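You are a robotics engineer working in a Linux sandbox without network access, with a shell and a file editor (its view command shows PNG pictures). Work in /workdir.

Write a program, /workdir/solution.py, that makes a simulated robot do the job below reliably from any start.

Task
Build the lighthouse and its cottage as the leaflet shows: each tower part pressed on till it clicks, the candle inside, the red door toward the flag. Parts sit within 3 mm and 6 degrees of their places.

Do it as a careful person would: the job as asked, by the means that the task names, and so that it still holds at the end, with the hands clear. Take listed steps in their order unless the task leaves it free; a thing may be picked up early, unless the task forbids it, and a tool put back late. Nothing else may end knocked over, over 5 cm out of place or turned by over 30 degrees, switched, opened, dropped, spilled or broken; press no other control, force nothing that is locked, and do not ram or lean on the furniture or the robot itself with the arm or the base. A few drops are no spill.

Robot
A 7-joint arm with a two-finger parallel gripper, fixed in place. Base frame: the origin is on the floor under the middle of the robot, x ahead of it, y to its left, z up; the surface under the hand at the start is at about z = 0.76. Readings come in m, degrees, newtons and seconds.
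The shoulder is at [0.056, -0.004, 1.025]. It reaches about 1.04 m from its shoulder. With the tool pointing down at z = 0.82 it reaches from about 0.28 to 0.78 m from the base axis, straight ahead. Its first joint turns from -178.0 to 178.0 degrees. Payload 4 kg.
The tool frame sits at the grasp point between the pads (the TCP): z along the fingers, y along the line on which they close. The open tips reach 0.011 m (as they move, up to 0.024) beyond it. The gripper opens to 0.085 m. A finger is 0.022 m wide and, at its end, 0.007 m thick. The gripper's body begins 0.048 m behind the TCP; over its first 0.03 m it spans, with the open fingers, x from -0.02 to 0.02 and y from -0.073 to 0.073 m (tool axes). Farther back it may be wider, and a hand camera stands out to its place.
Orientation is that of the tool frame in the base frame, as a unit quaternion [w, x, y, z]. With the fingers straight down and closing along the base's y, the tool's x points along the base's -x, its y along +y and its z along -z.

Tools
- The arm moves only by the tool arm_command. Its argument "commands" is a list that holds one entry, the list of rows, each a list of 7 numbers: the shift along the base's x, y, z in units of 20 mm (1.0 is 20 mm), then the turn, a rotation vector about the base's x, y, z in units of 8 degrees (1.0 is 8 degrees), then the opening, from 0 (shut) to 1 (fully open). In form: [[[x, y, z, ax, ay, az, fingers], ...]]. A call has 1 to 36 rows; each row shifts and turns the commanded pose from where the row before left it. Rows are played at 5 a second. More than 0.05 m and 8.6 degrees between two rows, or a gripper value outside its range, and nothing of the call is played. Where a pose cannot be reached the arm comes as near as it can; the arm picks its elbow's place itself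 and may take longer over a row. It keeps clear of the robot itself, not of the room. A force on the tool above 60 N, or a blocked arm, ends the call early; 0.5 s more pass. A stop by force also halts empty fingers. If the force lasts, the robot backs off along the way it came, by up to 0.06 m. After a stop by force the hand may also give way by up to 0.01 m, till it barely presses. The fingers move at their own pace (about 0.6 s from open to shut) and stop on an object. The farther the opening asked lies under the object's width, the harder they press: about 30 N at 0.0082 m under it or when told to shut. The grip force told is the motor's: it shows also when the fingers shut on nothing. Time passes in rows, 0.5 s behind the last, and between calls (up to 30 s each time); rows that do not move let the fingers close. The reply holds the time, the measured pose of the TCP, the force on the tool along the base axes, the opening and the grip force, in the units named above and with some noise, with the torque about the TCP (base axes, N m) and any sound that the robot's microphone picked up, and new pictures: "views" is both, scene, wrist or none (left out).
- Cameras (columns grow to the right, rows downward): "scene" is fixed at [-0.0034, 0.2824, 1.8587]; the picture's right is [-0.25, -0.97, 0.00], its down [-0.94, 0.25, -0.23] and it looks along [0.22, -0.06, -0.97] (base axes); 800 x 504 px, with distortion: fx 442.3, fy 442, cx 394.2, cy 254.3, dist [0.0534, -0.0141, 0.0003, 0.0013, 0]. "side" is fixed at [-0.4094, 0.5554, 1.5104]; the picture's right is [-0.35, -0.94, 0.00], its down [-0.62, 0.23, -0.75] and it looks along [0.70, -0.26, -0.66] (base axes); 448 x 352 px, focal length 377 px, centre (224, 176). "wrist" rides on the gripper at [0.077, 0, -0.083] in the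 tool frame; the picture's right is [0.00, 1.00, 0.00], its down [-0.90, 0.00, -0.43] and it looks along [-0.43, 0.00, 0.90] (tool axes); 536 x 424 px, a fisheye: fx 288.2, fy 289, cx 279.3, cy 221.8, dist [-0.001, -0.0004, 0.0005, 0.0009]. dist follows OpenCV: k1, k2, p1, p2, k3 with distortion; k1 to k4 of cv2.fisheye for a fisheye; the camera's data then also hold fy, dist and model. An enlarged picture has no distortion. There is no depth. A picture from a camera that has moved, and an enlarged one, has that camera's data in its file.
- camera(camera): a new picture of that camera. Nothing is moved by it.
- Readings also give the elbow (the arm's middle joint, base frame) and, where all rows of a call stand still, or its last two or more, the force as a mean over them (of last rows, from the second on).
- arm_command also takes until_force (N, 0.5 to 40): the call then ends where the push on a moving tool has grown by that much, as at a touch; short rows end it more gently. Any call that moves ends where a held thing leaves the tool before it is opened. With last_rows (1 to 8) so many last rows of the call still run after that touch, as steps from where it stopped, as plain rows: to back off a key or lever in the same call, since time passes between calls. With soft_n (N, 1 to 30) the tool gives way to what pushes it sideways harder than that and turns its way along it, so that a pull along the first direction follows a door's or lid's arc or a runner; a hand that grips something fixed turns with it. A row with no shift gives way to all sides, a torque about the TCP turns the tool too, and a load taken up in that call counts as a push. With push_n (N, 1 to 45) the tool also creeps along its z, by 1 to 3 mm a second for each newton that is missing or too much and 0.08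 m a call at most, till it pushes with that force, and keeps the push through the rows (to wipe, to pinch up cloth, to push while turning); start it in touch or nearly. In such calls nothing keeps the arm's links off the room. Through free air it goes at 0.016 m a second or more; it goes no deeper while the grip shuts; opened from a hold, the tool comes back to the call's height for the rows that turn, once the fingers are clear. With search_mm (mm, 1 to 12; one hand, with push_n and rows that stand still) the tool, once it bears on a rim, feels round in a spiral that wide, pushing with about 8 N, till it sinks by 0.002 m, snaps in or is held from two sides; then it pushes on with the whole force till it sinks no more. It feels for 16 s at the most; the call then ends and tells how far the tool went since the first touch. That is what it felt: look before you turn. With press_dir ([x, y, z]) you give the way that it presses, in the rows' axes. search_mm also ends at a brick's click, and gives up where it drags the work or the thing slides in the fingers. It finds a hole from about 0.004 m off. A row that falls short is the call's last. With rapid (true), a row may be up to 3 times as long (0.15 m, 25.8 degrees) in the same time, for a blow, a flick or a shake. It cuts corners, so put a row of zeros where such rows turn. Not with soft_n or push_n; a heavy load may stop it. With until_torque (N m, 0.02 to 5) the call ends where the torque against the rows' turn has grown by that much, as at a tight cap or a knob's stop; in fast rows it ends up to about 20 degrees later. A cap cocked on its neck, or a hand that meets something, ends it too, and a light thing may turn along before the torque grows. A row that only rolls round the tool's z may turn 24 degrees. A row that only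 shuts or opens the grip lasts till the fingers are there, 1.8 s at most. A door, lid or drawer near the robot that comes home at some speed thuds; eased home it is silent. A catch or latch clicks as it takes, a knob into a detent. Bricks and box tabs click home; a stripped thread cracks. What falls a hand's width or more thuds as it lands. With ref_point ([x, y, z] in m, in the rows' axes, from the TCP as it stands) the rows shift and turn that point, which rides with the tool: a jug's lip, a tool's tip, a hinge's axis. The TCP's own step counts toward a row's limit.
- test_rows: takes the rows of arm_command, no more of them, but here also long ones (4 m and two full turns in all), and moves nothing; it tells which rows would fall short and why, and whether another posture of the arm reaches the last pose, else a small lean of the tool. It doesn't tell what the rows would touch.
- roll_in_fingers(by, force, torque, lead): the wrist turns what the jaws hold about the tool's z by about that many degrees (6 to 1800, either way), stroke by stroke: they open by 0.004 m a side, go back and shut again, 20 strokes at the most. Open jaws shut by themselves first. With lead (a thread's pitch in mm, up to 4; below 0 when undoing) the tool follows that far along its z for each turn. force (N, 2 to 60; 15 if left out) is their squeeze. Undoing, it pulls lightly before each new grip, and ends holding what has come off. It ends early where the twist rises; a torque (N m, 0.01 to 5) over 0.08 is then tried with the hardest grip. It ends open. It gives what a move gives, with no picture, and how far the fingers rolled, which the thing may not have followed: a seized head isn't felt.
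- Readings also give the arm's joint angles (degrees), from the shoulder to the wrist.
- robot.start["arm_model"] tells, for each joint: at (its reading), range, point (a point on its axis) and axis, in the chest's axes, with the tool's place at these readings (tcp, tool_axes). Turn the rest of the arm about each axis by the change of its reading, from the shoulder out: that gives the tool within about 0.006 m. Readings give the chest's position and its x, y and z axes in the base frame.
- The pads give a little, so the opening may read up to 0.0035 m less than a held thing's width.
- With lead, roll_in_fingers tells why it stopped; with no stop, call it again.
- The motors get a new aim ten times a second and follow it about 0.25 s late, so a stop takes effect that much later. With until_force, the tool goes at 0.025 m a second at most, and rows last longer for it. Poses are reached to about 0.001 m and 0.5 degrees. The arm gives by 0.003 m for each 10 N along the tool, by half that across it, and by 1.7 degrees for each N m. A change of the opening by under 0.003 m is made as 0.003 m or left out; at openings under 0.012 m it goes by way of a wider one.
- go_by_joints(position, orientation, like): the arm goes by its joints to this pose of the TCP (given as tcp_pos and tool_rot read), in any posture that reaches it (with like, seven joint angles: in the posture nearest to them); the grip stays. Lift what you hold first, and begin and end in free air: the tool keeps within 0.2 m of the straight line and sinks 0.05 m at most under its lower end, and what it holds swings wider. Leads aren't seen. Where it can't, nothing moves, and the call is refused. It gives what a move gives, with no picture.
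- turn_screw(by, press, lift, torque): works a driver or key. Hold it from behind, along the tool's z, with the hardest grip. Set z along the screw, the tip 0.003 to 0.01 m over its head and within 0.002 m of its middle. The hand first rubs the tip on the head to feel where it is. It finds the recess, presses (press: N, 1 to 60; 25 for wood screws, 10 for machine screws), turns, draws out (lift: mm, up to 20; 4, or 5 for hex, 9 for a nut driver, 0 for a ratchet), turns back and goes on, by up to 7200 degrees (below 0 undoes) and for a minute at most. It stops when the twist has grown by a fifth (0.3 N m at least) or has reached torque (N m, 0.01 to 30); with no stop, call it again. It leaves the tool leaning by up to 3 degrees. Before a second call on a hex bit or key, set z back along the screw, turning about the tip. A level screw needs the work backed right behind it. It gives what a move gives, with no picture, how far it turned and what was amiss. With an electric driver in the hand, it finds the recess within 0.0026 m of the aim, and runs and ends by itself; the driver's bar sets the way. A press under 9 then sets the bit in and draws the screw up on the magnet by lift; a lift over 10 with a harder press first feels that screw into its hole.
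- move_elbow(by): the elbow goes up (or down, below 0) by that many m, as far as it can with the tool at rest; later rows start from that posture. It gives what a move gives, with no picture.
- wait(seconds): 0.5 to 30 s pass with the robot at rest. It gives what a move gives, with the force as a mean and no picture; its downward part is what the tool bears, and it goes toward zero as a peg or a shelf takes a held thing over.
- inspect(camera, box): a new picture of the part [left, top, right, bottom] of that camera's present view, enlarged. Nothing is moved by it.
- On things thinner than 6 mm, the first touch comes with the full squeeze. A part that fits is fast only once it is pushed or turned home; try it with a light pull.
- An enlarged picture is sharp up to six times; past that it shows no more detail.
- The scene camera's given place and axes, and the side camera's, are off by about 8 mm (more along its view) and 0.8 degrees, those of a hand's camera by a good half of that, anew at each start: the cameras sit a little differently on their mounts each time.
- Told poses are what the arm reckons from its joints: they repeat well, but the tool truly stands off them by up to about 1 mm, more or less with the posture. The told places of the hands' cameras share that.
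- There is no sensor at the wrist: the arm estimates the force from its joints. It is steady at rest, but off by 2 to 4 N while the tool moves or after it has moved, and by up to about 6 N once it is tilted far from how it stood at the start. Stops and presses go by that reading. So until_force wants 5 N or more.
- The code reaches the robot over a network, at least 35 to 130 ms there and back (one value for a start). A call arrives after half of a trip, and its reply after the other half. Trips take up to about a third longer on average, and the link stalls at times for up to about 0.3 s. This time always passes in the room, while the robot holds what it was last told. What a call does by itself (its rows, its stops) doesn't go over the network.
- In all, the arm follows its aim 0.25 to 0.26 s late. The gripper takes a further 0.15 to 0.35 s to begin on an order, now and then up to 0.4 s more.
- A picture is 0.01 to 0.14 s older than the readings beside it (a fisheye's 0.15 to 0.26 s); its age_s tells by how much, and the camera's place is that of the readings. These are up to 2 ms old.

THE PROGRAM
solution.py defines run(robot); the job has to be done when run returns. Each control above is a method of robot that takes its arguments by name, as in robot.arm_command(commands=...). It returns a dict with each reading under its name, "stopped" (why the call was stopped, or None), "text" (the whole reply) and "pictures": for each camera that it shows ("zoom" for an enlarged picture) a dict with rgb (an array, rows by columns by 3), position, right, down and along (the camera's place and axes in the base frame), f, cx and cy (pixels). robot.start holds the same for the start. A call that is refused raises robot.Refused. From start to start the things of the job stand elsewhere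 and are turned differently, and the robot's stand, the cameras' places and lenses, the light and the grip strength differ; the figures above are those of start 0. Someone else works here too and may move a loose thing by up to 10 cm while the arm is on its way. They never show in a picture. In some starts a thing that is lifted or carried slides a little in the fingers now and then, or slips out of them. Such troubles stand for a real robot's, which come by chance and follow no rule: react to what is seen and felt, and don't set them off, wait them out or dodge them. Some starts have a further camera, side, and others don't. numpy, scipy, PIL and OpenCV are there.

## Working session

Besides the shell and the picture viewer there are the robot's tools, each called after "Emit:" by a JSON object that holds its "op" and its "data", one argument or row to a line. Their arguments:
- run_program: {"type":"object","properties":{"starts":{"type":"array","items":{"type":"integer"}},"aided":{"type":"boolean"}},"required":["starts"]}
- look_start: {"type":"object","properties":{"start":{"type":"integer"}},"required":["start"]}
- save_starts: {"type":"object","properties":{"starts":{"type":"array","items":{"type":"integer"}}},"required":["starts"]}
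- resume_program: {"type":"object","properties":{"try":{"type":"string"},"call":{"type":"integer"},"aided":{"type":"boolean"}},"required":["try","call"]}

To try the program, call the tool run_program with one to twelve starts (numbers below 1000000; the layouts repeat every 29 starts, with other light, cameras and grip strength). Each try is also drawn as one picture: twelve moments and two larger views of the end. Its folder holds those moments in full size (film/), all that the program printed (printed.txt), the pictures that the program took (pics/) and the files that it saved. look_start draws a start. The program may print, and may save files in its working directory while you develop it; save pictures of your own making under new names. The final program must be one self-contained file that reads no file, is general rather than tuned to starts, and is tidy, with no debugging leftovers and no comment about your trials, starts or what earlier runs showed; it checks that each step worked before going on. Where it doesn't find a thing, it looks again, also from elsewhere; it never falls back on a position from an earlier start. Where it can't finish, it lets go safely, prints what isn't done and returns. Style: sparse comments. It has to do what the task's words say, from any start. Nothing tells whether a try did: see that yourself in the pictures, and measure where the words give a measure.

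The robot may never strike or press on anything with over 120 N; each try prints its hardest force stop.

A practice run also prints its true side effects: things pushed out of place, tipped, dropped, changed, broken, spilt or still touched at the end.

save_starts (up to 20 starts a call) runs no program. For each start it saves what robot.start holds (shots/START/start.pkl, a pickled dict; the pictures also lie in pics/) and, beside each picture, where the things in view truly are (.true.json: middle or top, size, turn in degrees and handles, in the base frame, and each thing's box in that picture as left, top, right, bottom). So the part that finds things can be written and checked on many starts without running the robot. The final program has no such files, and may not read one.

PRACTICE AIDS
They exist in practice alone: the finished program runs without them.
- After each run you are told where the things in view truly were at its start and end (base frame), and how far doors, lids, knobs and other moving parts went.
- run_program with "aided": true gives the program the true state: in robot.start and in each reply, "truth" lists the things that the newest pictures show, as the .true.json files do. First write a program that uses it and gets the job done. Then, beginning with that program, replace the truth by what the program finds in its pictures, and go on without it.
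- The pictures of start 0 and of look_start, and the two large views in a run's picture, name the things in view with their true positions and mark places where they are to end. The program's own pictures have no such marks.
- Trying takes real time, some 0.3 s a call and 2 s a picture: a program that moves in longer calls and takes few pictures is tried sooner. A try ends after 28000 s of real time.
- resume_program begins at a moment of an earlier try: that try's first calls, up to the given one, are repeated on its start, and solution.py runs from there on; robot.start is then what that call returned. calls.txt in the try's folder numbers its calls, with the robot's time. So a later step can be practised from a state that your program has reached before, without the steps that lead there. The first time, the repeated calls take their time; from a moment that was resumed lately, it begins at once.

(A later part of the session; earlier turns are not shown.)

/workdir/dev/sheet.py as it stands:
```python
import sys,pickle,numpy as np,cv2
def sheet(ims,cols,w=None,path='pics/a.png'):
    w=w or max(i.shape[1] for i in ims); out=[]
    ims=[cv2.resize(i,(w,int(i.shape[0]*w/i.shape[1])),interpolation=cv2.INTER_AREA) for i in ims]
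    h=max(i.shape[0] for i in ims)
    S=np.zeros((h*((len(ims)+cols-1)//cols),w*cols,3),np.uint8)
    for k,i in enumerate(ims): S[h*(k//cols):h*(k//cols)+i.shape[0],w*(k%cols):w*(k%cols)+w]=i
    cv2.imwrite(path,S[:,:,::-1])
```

Emit:
{"op": "run_program", "data": {
  "starts": [5020,5022,5023,5024,5026,5027,5028,5029,5030,5031,5032,5033]
}}

```text
start 5020: the program ran to its end; ended at 855 s after 550 calls; force stops 0; side effects: none; picture: runs/055_start5020/film.png
truly, at the start (base frame, m): rocky island middle [0.484, 0.365, 0.78], turned 48.0 degrees; battery candle middle [0.72, 0.292, 0.785], turned -4.0 degrees; white cottage middle [0.75, 0.169, 0.787], turned -10.0 degrees; blue cottage roof middle [0.716, 0.009, 0.782], turned 163.0 degrees; yellow flag pole middle [0.84, 0.027, 0.764], turned 174.0 degrees; large white storey middle [0.34, 0.561, 0.788], turned -102.0 degrees; large red storey middle [0.185, 0.524, 0.788], turned -112.0 degrees; small white storey middle [0.365, 0.46, 0.786], turned -131.0 degrees; small red storey middle [0.113, 0.57, 0.786], turned 151.0 degrees; blue gallery middle [0.266, 0.643, 0.781], turned -13.0 degrees; clear lantern middle [0.534, 0.147, 0.784], turned -12.0 degrees; red dome middle [0.662, 0.248, 0.788], turned 56.0 degrees
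truly, at the end (base frame, m): rocky island middle [0.484, 0.365, 0.78], turned 48.0 degrees; battery candle middle [0.443, 0.337, 0.957], turned 14.0 degrees; white cottage middle [0.512, 0.406, 0.808], turned 48.0 degrees; blue cottage roof middle [0.512, 0.406, 0.833], turned 48.0 degrees; yellow flag pole middle [0.543, 0.357, 0.822], turned 50.0 degrees; large white storey middle [0.443, 0.337, 0.814], turned -132.0 degrees; large red storey middle [0.443, 0.337, 0.846], turned -153.0 degrees; small white storey middle [0.443, 0.337, 0.878], turned 138.0 degrees; small red storey middle [0.443, 0.337, 0.91], turned 129.0 degrees; blue gallery middle [0.443, 0.337, 0.935], turned -53.0 degrees; clear lantern middle [0.443, 0.337, 0.96], turned 8.0 degrees; red dome middle [0.443, 0.337, 0.99], turned 75.0 degrees; lighthouse leaflet middle [0.7, 0.53, 0.893], turned -45.0 degrees; cottage board middle [0.726, 0.14, 0.775], turned -45.0 degrees; tower board middle [0.285, 0.594, 0.764], turned -41.0 degrees
11 of 11 parts are in place and 7 joints have clicked.

start 5022: the program ran to its end; ended at 910 s after 593 calls; force stops 0; side effects: none; picture: runs/055_start5022/film.png
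truly, at the start (base frame, m): rocky island middle [0.422, 0.428, 0.78], turned -44.0 degrees; battery candle middle [0.6, 0.164, 0.785], turned -63.0 degrees; white cottage middle [0.703, 0.277, 0.787], turned -128.0 degrees; blue cottage roof middle [0.717, 0.111, 0.782], turned -49.0 degrees; yellow flag pole middle [0.69, 0.339, 0.772], turned 149.0 degrees; large white storey middle [0.181, 0.583, 0.788], turned 116.0 degrees; large red storey middle [0.129, 0.712, 0.788], turned 91.0 degrees; small white storey middle [0.088, 0.636, 0.788], turned 130.0 degrees; small red storey middle [0.3, 0.545, 0.786], turned 59.0 degrees; blue gallery middle [0.217, 0.667, 0.781], turned -44.0 degrees; clear lantern middle [0.594, 0.307, 0.788], turned -80.0 degrees; red dome middle [0.638, 0.047, 0.786], turned -40.0 degrees; tower board middle [0.217, 0.667, 0.764], turned -44.0 degrees
truly, at the end (base frame, m): rocky island middle [0.422, 0.428, 0.78], turned -44.0 degrees; battery candle middle [0.395, 0.471, 0.957], turned -33.0 degrees; white cottage middle [0.461, 0.398, 0.808], turned -44.0 degrees; blue cottage roof middle [0.461, 0.398, 0.833], turned -44.0 degrees; yellow flag pole middle [0.41, 0.37, 0.822], turned -43.0 degrees; large white storey middle [0.396, 0.471, 0.814], turned 136.0 degrees; large red storey middle [0.396, 0.471, 0.846], turned 62.0 degrees; small white storey middle [0.396, 0.471, 0.878], turned 136.0 degrees; small red storey middle [0.396, 0.471, 0.91], turned 1.0 degrees; blue gallery middle [0.396, 0.471, 0.935], turned -72.0 degrees; clear lantern middle [0.396, 0.471, 0.96], turned -63.0 degrees; red dome middle [0.396, 0.471, 0.99], turned -24.0 degrees; lighthouse leaflet middle [0.629, 0.601, 0.893], turned -45.0 degrees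; cottage board middle [0.67, 0.193, 0.775], turned -42.0 degrees; tower board middle [0.217, 0.667, 0.764], turned -44.0 degrees
11 of 11 parts are in place and 7 joints have clicked.

start 5023: the program ran to its end; ended at 934 s after 630 calls; force stops 0; side effects: none; picture: runs/055_start5023/film.png
truly, at the start (base frame, m): rocky island middle [0.415, 0.415, 0.78], turned -44.0 degrees; battery candle middle [0.476, 0.174, 0.785], turned 132.0 degrees; white cottage middle [0.624, 0.203, 0.787], turned -83.0 degrees; blue cottage roof middle [0.679, 0.101, 0.782], turned 118.0 degrees; yellow flag pole middle [0.698, 0.242, 0.773], turned 38.0 degrees; large white storey middle [0.296, 0.565, 0.788], turned 107.0 degrees; large red storey middle [0.068, 0.553, 0.787], turned -73.0 degrees; small white storey middle [0.207, 0.669, 0.788], turned -5.0 degrees; small red storey middle [0.001, 0.63, 0.786], turned -9.0 degrees; blue gallery middle [0.075, 0.676, 0.781], turned -38.0 degrees; clear lantern middle [0.534, 0.264, 0.785], turned 33.0 degrees; red dome middle [0.52, 0.123, 0.788], turned -162.0 degrees; lighthouse leaflet middle [0.594, 0.565, 0.893], turned -45.0 degrees; tower board middle [0.177, 0.626, 0.764], turned -47.0 degrees
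truly, at the end (base frame, m): rocky island middle [0.415, 0.415, 0.78], turned -44.0 degrees; battery candle middle [0.389, 0.457, 0.957], turned 162.0 degrees; white cottage middle [0.453, 0.385, 0.808], turned -44.0 degrees; blue cottage roof middle [0.453, 0.385, 0.833], turned 135.0 degrees; yellow flag pole middle [0.403, 0.357, 0.822], turned -43.0 degrees; large white storey middle [0.389, 0.457, 0.814], turned 136.0 degrees; large red storey middle [0.389, 0.457, 0.846], turned -68.0 degrees; small white storey middle [0.389, 0.457, 0.878], turned -45.0 degrees; small red storey middle [0.389, 0.457, 0.91], turned 10.0 degrees; blue gallery middle [0.389, 0.457, 0.935], turned -83.0 degrees; clear lantern middle [0.389, 0.457, 0.96], turned 124.0 degrees; red dome middle [0.389, 0.457, 0.99], turned -131.0 degrees; lighthouse leaflet middle [0.594, 0.565, 0.893], turned -45.0 degrees; cottage board middle [0.633, 0.158, 0.775], turned -47.0 degrees; tower board middle [0.177, 0.626, 0.764], turned -47.0 degrees
11 of 11 parts are in place and 7 joints have clicked.

start 5024: the program ran to its end; ended at 894 s after 599 calls; force stops 0; side effects: none; picture: runs/055_start5024/film.png
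truly, at the start (base frame, m): rocky island middle [0.526, 0.365, 0.78], turned -44.0 degrees; battery candle middle [0.769, 0.211, 0.785], turned -67.0 degrees; white cottage middle [0.742, 0.155, 0.787], turned -65.0 degrees; blue cottage roof middle [0.73, 0.024, 0.782], turned -136.0 degrees; yellow flag pole middle [0.575, 0.141, 0.77], turned -69.0 degrees; large white storey middle [0.423, 0.532, 0.787], turned -128.0 degrees; large red storey middle [0.121, 0.629, 0.786], turned -57.0 degrees; small white storey middle [0.234, 0.679, 0.788], turned 90.0 degrees; small red storey middle [0.201, 0.532, 0.788], turned -173.0 degrees; blue gallery middle [0.324, 0.455, 0.781], turned 35.0 degrees; clear lantern middle [0.699, 0.254, 0.788], turned -91.0 degrees; red dome middle [0.661, 0.065, 0.788], turned -53.0 degrees; cottage board middle [0.734, 0.134, 0.775], turned -47.0 degrees; lighthouse leaflet middle [0.7, 0.53, 0.893], turned -45.0 degrees
truly, at the end (base frame, m): rocky island middle [0.526, 0.365, 0.78], turned -44.0 degrees; battery candle middle [0.5, 0.408, 0.957], turned -36.0 degrees; white cottage middle [0.566, 0.336, 0.808], turned -44.0 degrees; blue cottage roof middle [0.566, 0.336, 0.833], turned -44.0 degrees; yellow flag pole middle [0.514, 0.307, 0.822], turned -47.0 degrees; large white storey middle [0.5, 0.408, 0.814], turned -44.0 degrees; large red storey middle [0.5, 0.408, 0.846], turned -149.0 degrees; small white storey middle [0.5, 0.408, 0.878], turned 47.0 degrees; small red storey middle [0.5, 0.408, 0.91], turned -168.0 degrees; blue gallery middle [0.5, 0.408, 0.935], turned 21.0 degrees; clear lantern middle [0.5, 0.408, 0.96], turned -60.0 degrees; red dome middle [0.5, 0.408, 0.99], turned -7.0 degrees; lighthouse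 leaflet middle [0.7, 0.53, 0.893], turned -45.0 degrees; cottage board middle [0.734, 0.134, 0.775], turned -47.0 degrees; tower board middle [0.283, 0.592, 0.764], turned -42.0 degrees
11 of 11 parts are in place and 7 joints have clicked.

start 5026: the program ran to its end; ended at 991 s after 632 calls; force stops 0; side effects: none; picture: runs/055_start5026/film.png
truly, at the start (base frame, m): rocky island middle [0.505, 0.349, 0.78], turned 140.0 degrees; battery candle middle [0.606, 0.103, 0.785], turned -120.0 degrees; white cottage middle [0.769, 0.139, 0.787], turned 78.0 degrees; blue cottage roof middle [0.788, 0.013, 0.782], turned 170.0 degrees; yellow flag pole middle [0.891, 0.105, 0.764], turned 119.0 degrees; large white storey middle [0.414, 0.517, 0.787], turned -70.0 degrees; large red storey middle [0.128, 0.614, 0.788], turned 63.0 degrees; small white storey middle [0.233, 0.673, 0.788], turned -92.0 degrees; small red storey middle [0.163, 0.545, 0.788], turned -127.0 degrees; blue gallery middle [0.309, 0.579, 0.781], turned -170.0 degrees; clear lantern middle [0.72, 0.252, 0.788], turned -127.0 degrees; red dome middle [0.673, 0.094, 0.788], turned -45.0 degrees; cottage board middle [0.726, 0.14, 0.775], turned -45.0 degrees
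truly, at the end (base frame, m): rocky island middle [0.505, 0.349, 0.78], turned 140.0 degrees; battery candle middle [0.534, 0.308, 0.957], turned -100.0 degrees; white cottage middle [0.463, 0.376, 0.808], turned 140.0 degrees; blue cottage roof middle [0.463, 0.376, 0.833], turned 140.0 degrees; yellow flag pole middle [0.512, 0.408, 0.822], turned 140.0 degrees; large white storey middle [0.534, 0.309, 0.813], turned -130.0 degrees; large red storey middle [0.534, 0.308, 0.845], turned 23.0 degrees; small white storey middle [0.534, 0.308, 0.878], turned -133.0 degrees; small red storey middle [0.534, 0.308, 0.91], turned -168.0 degrees; blue gallery middle [0.534, 0.308, 0.935], turned 165.0 degrees; clear lantern middle [0.534, 0.308, 0.959], turned -107.0 degrees; red dome middle [0.534, 0.308, 0.989], turned -26.0 degrees; lighthouse leaflet middle [0.7, 0.53, 0.893], turned -45.0 degrees; tower board middle [0.281, 0.585, 0.764], turned -45.0 degrees; cottage board middle [0.726, 0.14, 0.775], turned -45.0 degrees
11 of 11 parts are in place and 7 joints have clicked.

start 5027: the program ran to its end; ended at 1142 s after 708 calls; force stops 0; side effects: none; picture: runs/055_start5027/film.png
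truly, at the start (base frame, m): rocky island middle [0.526, 0.442, 0.78], turned -43.0 degrees; battery candle middle [0.74, 0.036, 0.785], turned 54.0 degrees; white cottage middle [0.781, 0.302, 0.787], turned 88.0 degrees; blue cottage roof middle [0.708, 0.21, 0.782], turned 87.0 degrees; yellow flag pole middle [0.86, 0.128, 0.766], turned -82.0 degrees; large white storey middle [0.382, 0.605, 0.788], turned 119.0 degrees; large red storey middle [0.347, 0.527, 0.785], turned -38.0 degrees; small white storey middle [0.227, 0.792, 0.788], turned 158.0 degrees; small red storey middle [0.292, 0.579, 0.788], turned -46.0 degrees; blue gallery middle [0.193, 0.639, 0.781], turned 160.0 degrees; clear lantern middle [0.644, 0.274, 0.788], turned 95.0 degrees; red dome middle [0.634, 0.116, 0.785], turned 6.0 degrees
truly, at the end (base frame, m): rocky island middle [0.526, 0.442, 0.78], turned -44.0 degrees; battery candle middle [0.5, 0.484, 0.957], turned 98.0 degrees; white cottage middle [0.566, 0.412, 0.808], turned -44.0 degrees; blue cottage roof middle [0.566, 0.412, 0.833], turned 137.0 degrees; yellow flag pole middle [0.516, 0.383, 0.822], turned -42.0 degrees; large white storey middle [0.499, 0.484, 0.813], turned 137.0 degrees; large red storey middle [0.499, 0.484, 0.845], turned -127.0 degrees; small white storey middle [0.499, 0.484, 0.878], turned 136.0 degrees; small red storey middle [0.499, 0.483, 0.91], turned -61.0 degrees; blue gallery middle [0.499, 0.483, 0.935], turned 130.0 degrees; clear lantern middle [0.499, 0.483, 0.959], turned 110.0 degrees; red dome middle [0.499, 0.483, 0.989], turned -71.0 degrees; lighthouse leaflet middle [0.7, 0.601, 0.893], turned -45.0 degrees; cottage board middle [0.726, 0.21, 0.775], turned -45.0 degrees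; tower board middle [0.282, 0.674, 0.764], turned -46.0 degrees
11 of 11 parts are in place and 7 joints have clicked.

start 5028: the program ran to its end; ended at 854 s after 550 calls; force stops 0; side effects: none; picture: runs/055_start5028/film.png
truly, at the start (base frame, m): rocky island middle [0.45, 0.385, 0.78], turned -103.0 degrees; battery candle middle [0.713, 0.015, 0.785], turned 92.0 degrees; white cottage middle [0.544, 0.184, 0.787], turned -98.0 degrees; blue cottage roof middle [0.743, 0.121, 0.782], turned 135.0 degrees; yellow flag pole middle [0.662, 0.21, 0.773], turned -83.0 degrees; large white storey middle [0.33, 0.548, 0.788], turned -148.0 degrees; large red storey middle [0.152, 0.663, 0.788], turned 103.0 degrees; small white storey middle [0.184, 0.58, 0.788], turned -53.0 degrees; small red storey middle [0.213, 0.484, 0.788], turned 103.0 degrees; blue gallery middle [0.245, 0.62, 0.781], turned -45.0 degrees; clear lantern middle [0.631, 0.319, 0.786], turned 143.0 degrees; red dome middle [0.754, 0.232, 0.788], turned 157.0 degrees; tower board middle [0.245, 0.62, 0.764], turned -45.0 degrees
truly, at the end (base frame, m): rocky island middle [0.45, 0.385, 0.78], turned -103.0 degrees; battery candle middle [0.472, 0.428, 0.957], turned 139.0 degrees; white cottage middle [0.444, 0.336, 0.808], turned -103.0 degrees; blue cottage roof middle [0.445, 0.335, 0.833], turned 76.0 degrees; yellow flag pole middle [0.393, 0.365, 0.822], turned -105.0 degrees; large white storey middle [0.472, 0.429, 0.814], turned 167.0 degrees; large red storey middle [0.472, 0.429, 0.846], turned 76.0 degrees; small white storey middle [0.472, 0.429, 0.878], turned -102.0 degrees; small red storey middle [0.472, 0.429, 0.91], turned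 89.0 degrees; blue gallery middle [0.472, 0.429, 0.935], turned -73.0 degrees; clear lantern middle [0.472, 0.429, 0.96], turned -125.0 degrees; red dome middle [0.472, 0.429, 0.99], turned -157.0 degrees; cottage board middle [0.691, 0.175, 0.775], turned -45.0 degrees; lighthouse leaflet middle [0.664, 0.566, 0.893], turned -45.0 degrees; tower board middle [0.245, 0.62, 0.764], turned -45.0 degrees
11 of 11 parts are in place and 7 joints have clicked.

start 5029: the program ran to its end; ended at 904 s after 601 calls; force stops 0; side effects: none; picture: runs/055_start5029/film.png
truly, at the start (base frame, m): rocky island middle [0.492, 0.431, 0.78], turned -42.0 degrees; battery candle middle [0.673, 0.166, 0.785], turned -44.0 degrees; white cottage middle [0.721, 0.071, 0.787], turned 126.0 degrees; blue cottage roof middle [0.585, 0.138, 0.782], turned 89.0 degrees; yellow flag pole middle [0.66, 0.198, 0.773], turned -104.0 degrees; large white storey middle [0.248, 0.635, 0.788], turned 147.0 degrees; large red storey middle [0.181, 0.534, 0.788], turned 35.0 degrees; small white storey middle [0.218, 0.721, 0.788], turned 38.0 degrees; small red storey middle [0.271, 0.483, 0.788], turned 53.0 degrees; blue gallery middle [0.097, 0.622, 0.781], turned 44.0 degrees; clear lantern middle [0.671, 0.309, 0.788], turned 42.0 degrees; red dome middle [0.589, 0.261, 0.786], turned 133.0 degrees; cottage board middle [0.698, 0.164, 0.775], turned -45.0 degrees
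truly, at the end (base frame, m): rocky island middle [0.493, 0.432, 0.78], turned -42.0 degrees; battery candle middle [0.465, 0.473, 0.957], turned -13.0 degrees; white cottage middle [0.534, 0.405, 0.808], turned -42.0 degrees; blue cottage roof middle [0.534, 0.405, 0.833], turned 138.0 degrees; yellow flag pole middle [0.484, 0.373, 0.822], turned -42.0 degrees; large white storey middle [0.465, 0.473, 0.813], turned 138.0 degrees; large red storey middle [0.465, 0.473, 0.846], turned 9.0 degrees; small white storey middle [0.465, 0.473, 0.878], turned 47.0 degrees; small red storey middle [0.465, 0.473, 0.91], turned 41.0 degrees; blue gallery middle [0.465, 0.473, 0.935], turned 17.0 degrees; clear lantern middle [0.465, 0.473, 0.959], turned 61.0 degrees; red dome middle [0.465, 0.473, 0.99], turned -136.0 degrees; lighthouse leaflet middle [0.664, 0.566, 0.893], turned -45.0 degrees; cottage board middle [0.698, 0.164, 0.775], turned -45.0 degrees; tower board middle [0.257, 0.611, 0.764], turned -50.0 degrees
11 of 11 parts are in place and 7 joints have clicked.

start 5030: the program ran to its end; ended at 955 s after 601 calls; force stops 0; side effects: none; picture: runs/055_start5030/film.png
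truly, at the start (base frame, m): rocky island middle [0.4, 0.367, 0.78], turned 148.0 degrees; battery candle middle [0.639, 0.091, 0.785], turned 40.0 degrees; white cottage middle [0.624, 0.316, 0.787], turned -12.0 degrees; blue cottage roof middle [0.673, 0.038, 0.782], turned -126.0 degrees; yellow flag pole middle [0.58, 0.082, 0.773], turned 83.0 degrees; large white storey middle [0.188, 0.43, 0.784], turned 27.0 degrees; large red storey middle [0.022, 0.593, 0.787], turned -44.0 degrees; small white storey middle [0.139, 0.73, 0.788], turned 57.0 degrees; small red storey middle [0.109, 0.55, 0.788], turned -126.0 degrees; blue gallery middle [0.175, 0.62, 0.781], turned -45.0 degrees; clear lantern middle [0.527, 0.243, 0.788], turned -44.0 degrees; red dome middle [0.6, 0.168, 0.788], turned 69.0 degrees; tower board middle [0.175, 0.62, 0.764], turned -45.0 degrees
truly, at the end (base frame, m): rocky island middle [0.4, 0.367, 0.78], turned 148.0 degrees; battery candle middle [0.434, 0.332, 0.957], turned 68.0 degrees; white cottage middle [0.355, 0.389, 0.808], turned 148.0 degrees; blue cottage roof middle [0.355, 0.389, 0.833], turned -32.0 degrees; yellow flag pole middle [0.399, 0.427, 0.822], turned 146.0 degrees; large white storey middle [0.434, 0.332, 0.814], turned -32.0 degrees; large red storey middle [0.434, 0.332, 0.846], turned -58.0 degrees; small white storey middle [0.434, 0.332, 0.878], turned 58.0 degrees; small red storey middle [0.434, 0.332, 0.91], turned -158.0 degrees; blue gallery middle [0.434, 0.332, 0.935], turned -77.0 degrees; clear lantern middle [0.434, 0.332, 0.96], turned -31.0 degrees; red dome middle [0.434, 0.332, 0.99], turned 97.0 degrees; lighthouse leaflet middle [0.594, 0.565, 0.893], turned -45.0 degrees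; cottage board middle [0.62, 0.175, 0.775], turned -45.0 degrees; tower board middle [0.175, 0.62, 0.764], turned -45.0 degrees
11 of 11 parts are in place and 7 joints have clicked.

start 5031: the program ran to its end; ended at 980 s after 634 calls; force stops 0; side effects: none; picture: runs/055_start5031/film.png
truly, at the start (base frame, m): rocky island middle [0.321, 0.409, 0.78], turned 122.0 degrees; battery candle middle [0.429, 0.259, 0.78], turned 51.0 degrees; white cottage middle [0.669, 0.262, 0.787], turned -67.0 degrees; blue cottage roof middle [0.61, 0.056, 0.782], turned -36.0 degrees; yellow flag pole middle [0.699, 0.192, 0.773], turned -82.0 degrees; large white storey middle [0.222, 0.62, 0.788], turned -53.0 degrees; large red storey middle [0.026, 0.612, 0.788], turned -1.0 degrees; small white storey middle [0.128, 0.751, 0.788], turned -45.0 degrees; small red storey middle [0.093, 0.52, 0.787], turned -1.0 degrees; blue gallery middle [0.139, 0.656, 0.781], turned -45.0 degrees; clear lantern middle [0.466, 0.201, 0.788], turned -21.0 degrees; red dome middle [0.536, 0.164, 0.788], turned -147.0 degrees; cottage board middle [0.59, 0.194, 0.775], turned -52.0 degrees
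truly, at the end (base frame, m): rocky island middle [0.321, 0.409, 0.78], turned 122.0 degrees; battery candle middle [0.337, 0.362, 0.957], turned 143.0 degrees; white cottage middle [0.29, 0.448, 0.808], turned 122.0 degrees; blue cottage roof middle [0.29, 0.448, 0.833], turned -58.0 degrees; yellow flag pole middle [0.346, 0.464, 0.822], turned 121.0 degrees; large white storey middle [0.337, 0.362, 0.814], turned -59.0 degrees; large red storey middle [0.337, 0.362, 0.846], turned -43.0 degrees; small white storey middle [0.337, 0.362, 0.878], turned -60.0 degrees; small red storey middle [0.337, 0.362, 0.91], turned 3.0 degrees; blue gallery middle [0.337, 0.362, 0.935], turned -73.0 degrees; clear lantern middle [0.337, 0.362, 0.96], turned -3.0 degrees; red dome middle [0.337, 0.362, 0.99], turned -117.0 degrees; lighthouse leaflet middle [0.558, 0.601, 0.893], turned -45.0 degrees; tower board middle [0.139, 0.656, 0.764], turned -45.0 degrees; cottage board middle [0.59, 0.194, 0.775], turned -52.0 degrees; striped menu card middle [0.274, 0.848, 0.802], turned -10.0 degrees
11 of 11 parts are in place and 7 joints have clicked.

start 5032: the program ran to its end; ended at 1754 s after 584 calls; force stops 0; side effects: none; picture: runs/055_start5032/film.png
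truly, at the start (base frame, m): rocky island middle [0.463, 0.439, 0.78], turned -38.0 degrees; battery candle middle [0.667, 0.255, 0.785], turned 140.0 degrees; white cottage middle [0.719, 0.09, 0.787], turned -37.0 degrees; blue cottage roof middle [0.758, 0.15, 0.782], turned 117.0 degrees; yellow flag pole middle [0.785, 0.232, 0.773], turned -22.0 degrees; large white storey middle [0.366, 0.617, 0.788], turned -101.0 degrees; large red storey middle [0.131, 0.715, 0.788], turned 77.0 degrees; small white storey middle [0.191, 0.577, 0.786], turned -87.0 degrees; small red storey middle [0.257, 0.523, 0.786], turned -111.0 degrees; blue gallery middle [0.259, 0.662, 0.781], turned -79.0 degrees; clear lantern middle [0.624, 0.296, 0.788], turned -150.0 degrees; red dome middle [0.631, 0.149, 0.788], turned -8.0 degrees; cottage board middle [0.687, 0.232, 0.775], turned -46.0 degrees
truly, at the end (base frame, m): rocky island middle [0.463, 0.439, 0.78], turned -38.0 degrees; battery candle middle [0.667, 0.255, 0.785], turned 140.0 degrees; white cottage middle [0.506, 0.413, 0.808], turned -38.0 degrees; blue cottage roof middle [0.758, 0.15, 0.782], turned 117.0 degrees; yellow flag pole middle [0.659, 0.476, 0.788], turned 19.0 degrees; large white storey middle [0.366, 0.617, 0.788], turned -101.0 degrees; large red storey middle [0.131, 0.715, 0.788], turned 77.0 degrees; small white storey middle [0.191, 0.577, 0.786], turned -87.0 degrees; small red storey middle [0.257, 0.523, 0.786], turned -111.0 degrees; blue gallery middle [0.259, 0.662, 0.781], turned -79.0 degrees; clear lantern middle [0.672, 0.479, 0.779], turned 153.0 degrees; red dome middle [0.631, 0.149, 0.788], turned -8.0 degrees; wrapped lifebuoy biscuit middle [1.047, 0.218, 0.831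], turned -74.0 degrees; wrapped lifebuoy biscuit middle [1.048, 0.219, 0.813], turned -77.0 degrees; striped menu card middle [0.941, 0.3, 0.799], turned -76.0 degrees; wrapped sailboat biscuit middle [1.048, 0.219, 0.795], turned -78.0 degrees
Stopped, the flag: the camera cannot get there.
Not in place: the flag.
Not in place: the roof.
Not in place: the large white storey.
Not in place: the large red storey.
Not in place: the small white storey.
Not in place: the small red storey.
Not in place: the gallery.
Not in place: the candle.
Not in place: the lantern.
Not in place: the dome.
1 of 11 parts are in place and 0 joints have clicked.

start 5033: the program ran to its end; ended at 923 s after 612 calls; force stops 0; side effects: none; picture: runs/055_start5033/film.png
truly, at the start (base frame, m): rocky island middle [0.367, 0.469, 0.78], turned -49.0 degrees; battery candle middle [0.614, 0.246, 0.785], turned 17.0 degrees; white cottage middle [0.502, 0.225, 0.787], turned -140.0 degrees; blue cottage roof middle [0.484, 0.315, 0.78], turned 35.0 degrees; yellow flag pole middle [0.787, 0.231, 0.764], turned 134.0 degrees; large white storey middle [0.272, 0.658, 0.788], turned -50.0 degrees; large red storey middle [0.012, 0.705, 0.785], turned -69.0 degrees; small white storey middle [0.098, 0.603, 0.786], turned -155.0 degrees; small red storey middle [0.212, 0.59, 0.788], turned 96.0 degrees; blue gallery middle [0.185, 0.7, 0.781], turned -46.0 degrees; clear lantern middle [0.7, 0.122, 0.786], turned 145.0 degrees; red dome middle [0.59, 0.177, 0.788], turned -73.0 degrees
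truly, at the end (base frame, m): rocky island middle [0.367, 0.469, 0.78], turned -49.0 degrees; battery candle middle [0.345, 0.514, 0.957], turned 58.0 degrees; white cottage middle [0.404, 0.436, 0.808], turned -49.0 degrees; blue cottage roof middle [0.404, 0.436, 0.833], turned 131.0 degrees; yellow flag pole middle [0.351, 0.412, 0.822], turned -49.0 degrees; large white storey middle [0.345, 0.513, 0.814], turned -49.0 degrees; large red storey middle [0.345, 0.513, 0.846], turned -26.0 degrees; small white storey middle [0.345, 0.513, 0.878], turned -139.0 degrees; small red storey middle [0.345, 0.513, 0.91], turned 77.0 degrees; blue gallery middle [0.345, 0.513, 0.935], turned -65.0 degrees; clear lantern middle [0.345, 0.513, 0.96], turned -109.0 degrees; red dome middle [0.345, 0.513, 0.99], turned -32.0 degrees; cottage board middle [0.62, 0.245, 0.775], turned -45.0 degrees; lighthouse leaflet middle [0.594, 0.636, 0.893], turned -45.0 degrees; tower board middle [0.185, 0.7, 0.764], turned -46.0 degrees
11 of 11 parts are in place and 7 joints have clicked.
```

View /workdir/runs/055_start5032/film.png

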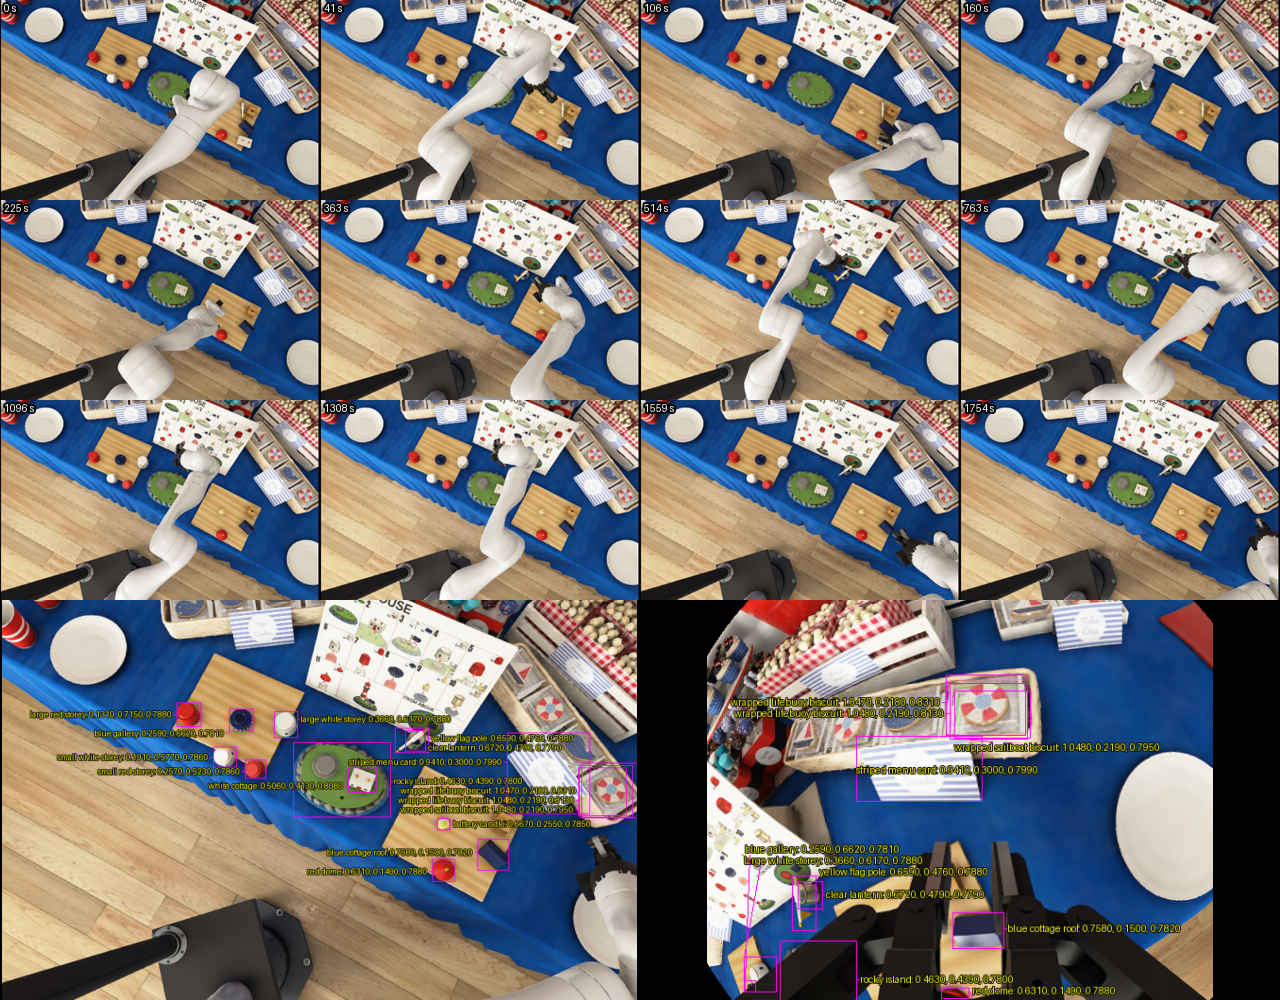

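```bash
cd /workdir; awk '$4!="test_rows"' runs/055_start5032/calls.txt | head -150 | paste - - - - - | column -t | cut -c1-170; ls runs/055_start5032/pics | wc -l; ls runs/055_start5032/pics | grep png | head -50 | tr '\n' ' '
```

```text
352
000_scene.png 000_side.png 000_wrist.png 001_zoom.png 005_zoom.png 006_zoom.png 009_zoom.png 013_zoom.png 017_zoom.png 020_zoom.png 024_zoom.png 028_zoom.png 031_zoom.png 035_zoom.png 038_zoom.png 042_zoom.png 046_zoom.png 050_zoom.png 072_zoom.png 075_zoom.png 079_zoom.png 082_zoom.png 086_zoom.png 089_zoom.png 093_zoom.png 096_zoom.png 107_zoom.png 108_zoom.png 111_zoom.png 125_zoom.png 128_zoom.png 132_zoom.png 135_zoom.png 138_zoom.png 142_zoom.png 151_zoom.png 161_zoom.png 164_zoom.png 168_zoom.png 171_zoom.png 174_zoom.png 178_zoom.png 181_zoom.png 185_zoom.png 188_zoom.png 192_zoom.png 195_zoom.png 199_zoom.png 202_zoom.png 205_zoom.png bash: column: command not found
```

```bash
cd /workdir && sed -n 112,200p runs/055_start5032/calls.txt | awk '{printf "%s:%s:%s ",$1,$2,substr($4,1,5)} END{print ""}'; cat dev/v.py; python3 dev/v.py 5 320 055_start5032 125 128 132 135 138 142 151 161 164 168 171 174 178 181 185
```

```text
112:191.0:test_ 113:193.8:arm_c 114:193.9:inspe 115:194.1:test_ 116:198.7:arm_c 117:198.8:inspe 118:202.7:test_ 119:206.7:arm_c 120:206.8:inspe 121:207.9:arm_c 122:209.9:arm_c 123:211.8:arm_c 124:213.4:arm_c 125:215.0:arm_c 126:215.1:test_ 127:217.8:arm_c 128:217.9:inspe 129:218.1:test_ 130:219.7:arm_c 131:221.7:arm_c 132:223.1:arm_c 133:225.3:arm_c 134:226.8:arm_c 135:226.9:test_ 136:229.3:arm_c 137:229.4:inspe 138:229.6:test_ 139:234.2:arm_c 140:234.3:inspe 141:234.7:test_ 142:239.5:arm_c 143:239.6:inspe 144:239.8:test_ 145:243.4:arm_c 146:243.5:inspe 147:243.7:test_ 148:248.3:arm_c 149:248.4:inspe 150:249.4:test_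 151:253.4:arm_c 152:253.5:inspe 153:253.6:test_ 154:256.2:arm_c 155:256.3:inspe 156:286.4:test_ 157:289.9:arm_c 158:290.0:inspe 159:290.1:test_ 160:294.7:arm_c 161:294.9:inspe 162:325.0:test_ 163:330.0:arm_c 164:330.1:inspe 165:330.2:test_ 166:334.8:arm_c 167:334.9:inspe 168:338.1:test_ 169:342.1:arm_c 170:342.2:inspe 171:342.3:test_ 172:346.9:arm_c 173:347.1:inspe 174:350.1:test_ 175:354.3:arm_c 176:354.4:inspe 177:354.7:test_ 178:359.1:arm_c 179:359.2:inspe 180:359.3:test_ 181:363.3:arm_c 182:363.4:inspe 183:366.3:test_ 184:369.5:arm_c 185:369.6:inspe 186:369.8:test_ 187:373.4:arm_c 188:373.5:inspe 189:373.7:test_ 190:377.9:arm_c 191:378.0:inspe 192:379.0:test_ 193:383.1:arm_c 194:383.2:inspe 195:383.4:test_ 196:385.8:arm_c 197:385.9:inspe 198:416.0:test_ 199:420.8:arm_c 200:420.9:inspe 
import sys,glob,pickle; sys.path.insert(0,'/workdir/dev')
from sheet import *
from PIL import Image
import numpy as np
ims=[]
for a in sys.argv[3:]:
    if 'start' in a:
        r='/workdir/runs/'+a; files=sorted(glob.glob(r+'/pics/*_zoom.png'),key=lambda f:int(f.split('/')[-1].split('_')[0]))
        F=dict(zip([o['n'] for o in pickle.load(open(r+'/log.pkl','rb'))['log']],files)); continue
    ims.append(np.array(Image.open(F[int(a)]).convert('RGB')))
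sheet(ims,int(sys.argv[1]),int(sys.argv[2]))Traceback (most recent call last):
  File "/workdir/dev/v.py", line 9, in <module>
    F=dict(zip([o['n'] for o in pickle.load(open(r+'/log.pkl','rb'))['log']],files)); continue
                                            ~~~~^^^^^^^^^^^^^^^^^^^
FileNotFoundError: [Errno 2] No such file or directory: '/workdir/runs/055_start5032/log.pkl'
```

View /workdir/pics/a.png

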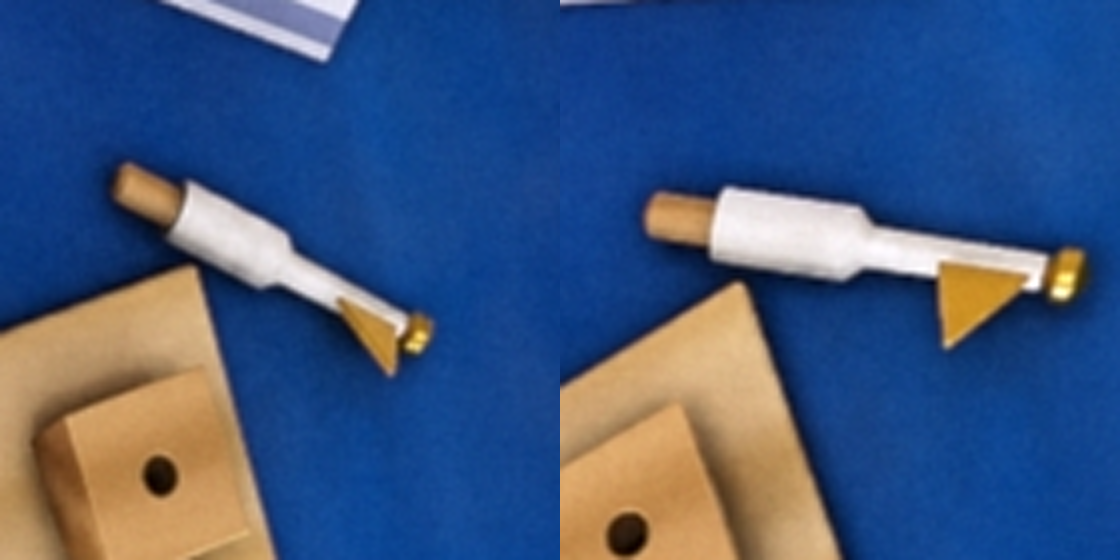

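```bash
cd /workdir && cat > dev/v2.py <<'E'
import sys,glob; sys.path.insert(0,'/workdir/dev')
from sheet import *
from PIL import Image
import numpy as np
r='/workdir/runs/'+sys.argv[3]; files=sorted(glob.glob(r+'/pics/*_zoom.png'),key=lambda f:int(f.split('/')[-1].split('_')[0]))
calls=[int(l.split()[0]) for l in open(r+'/calls.txt') if 'inspect' in l]
F=dict(zip(calls,files)); lo,hi=int(sys.argv[4]),int(sys.argv[5])
ns=[n for n in calls if lo<=n<=hi]; print(ns)
sheet([np.array(Image.open(F[n]).convert('RGB')) for n in ns],int(sys.argv[1]),int(sys.argv[2]))
E
python3 dev/v2.py 4 400 055_start5032 100 161
```

```text
[105, 108, 111, 114, 117, 120, 128, 137, 140, 143, 146, 149, 152, 155, 158, 161]
```

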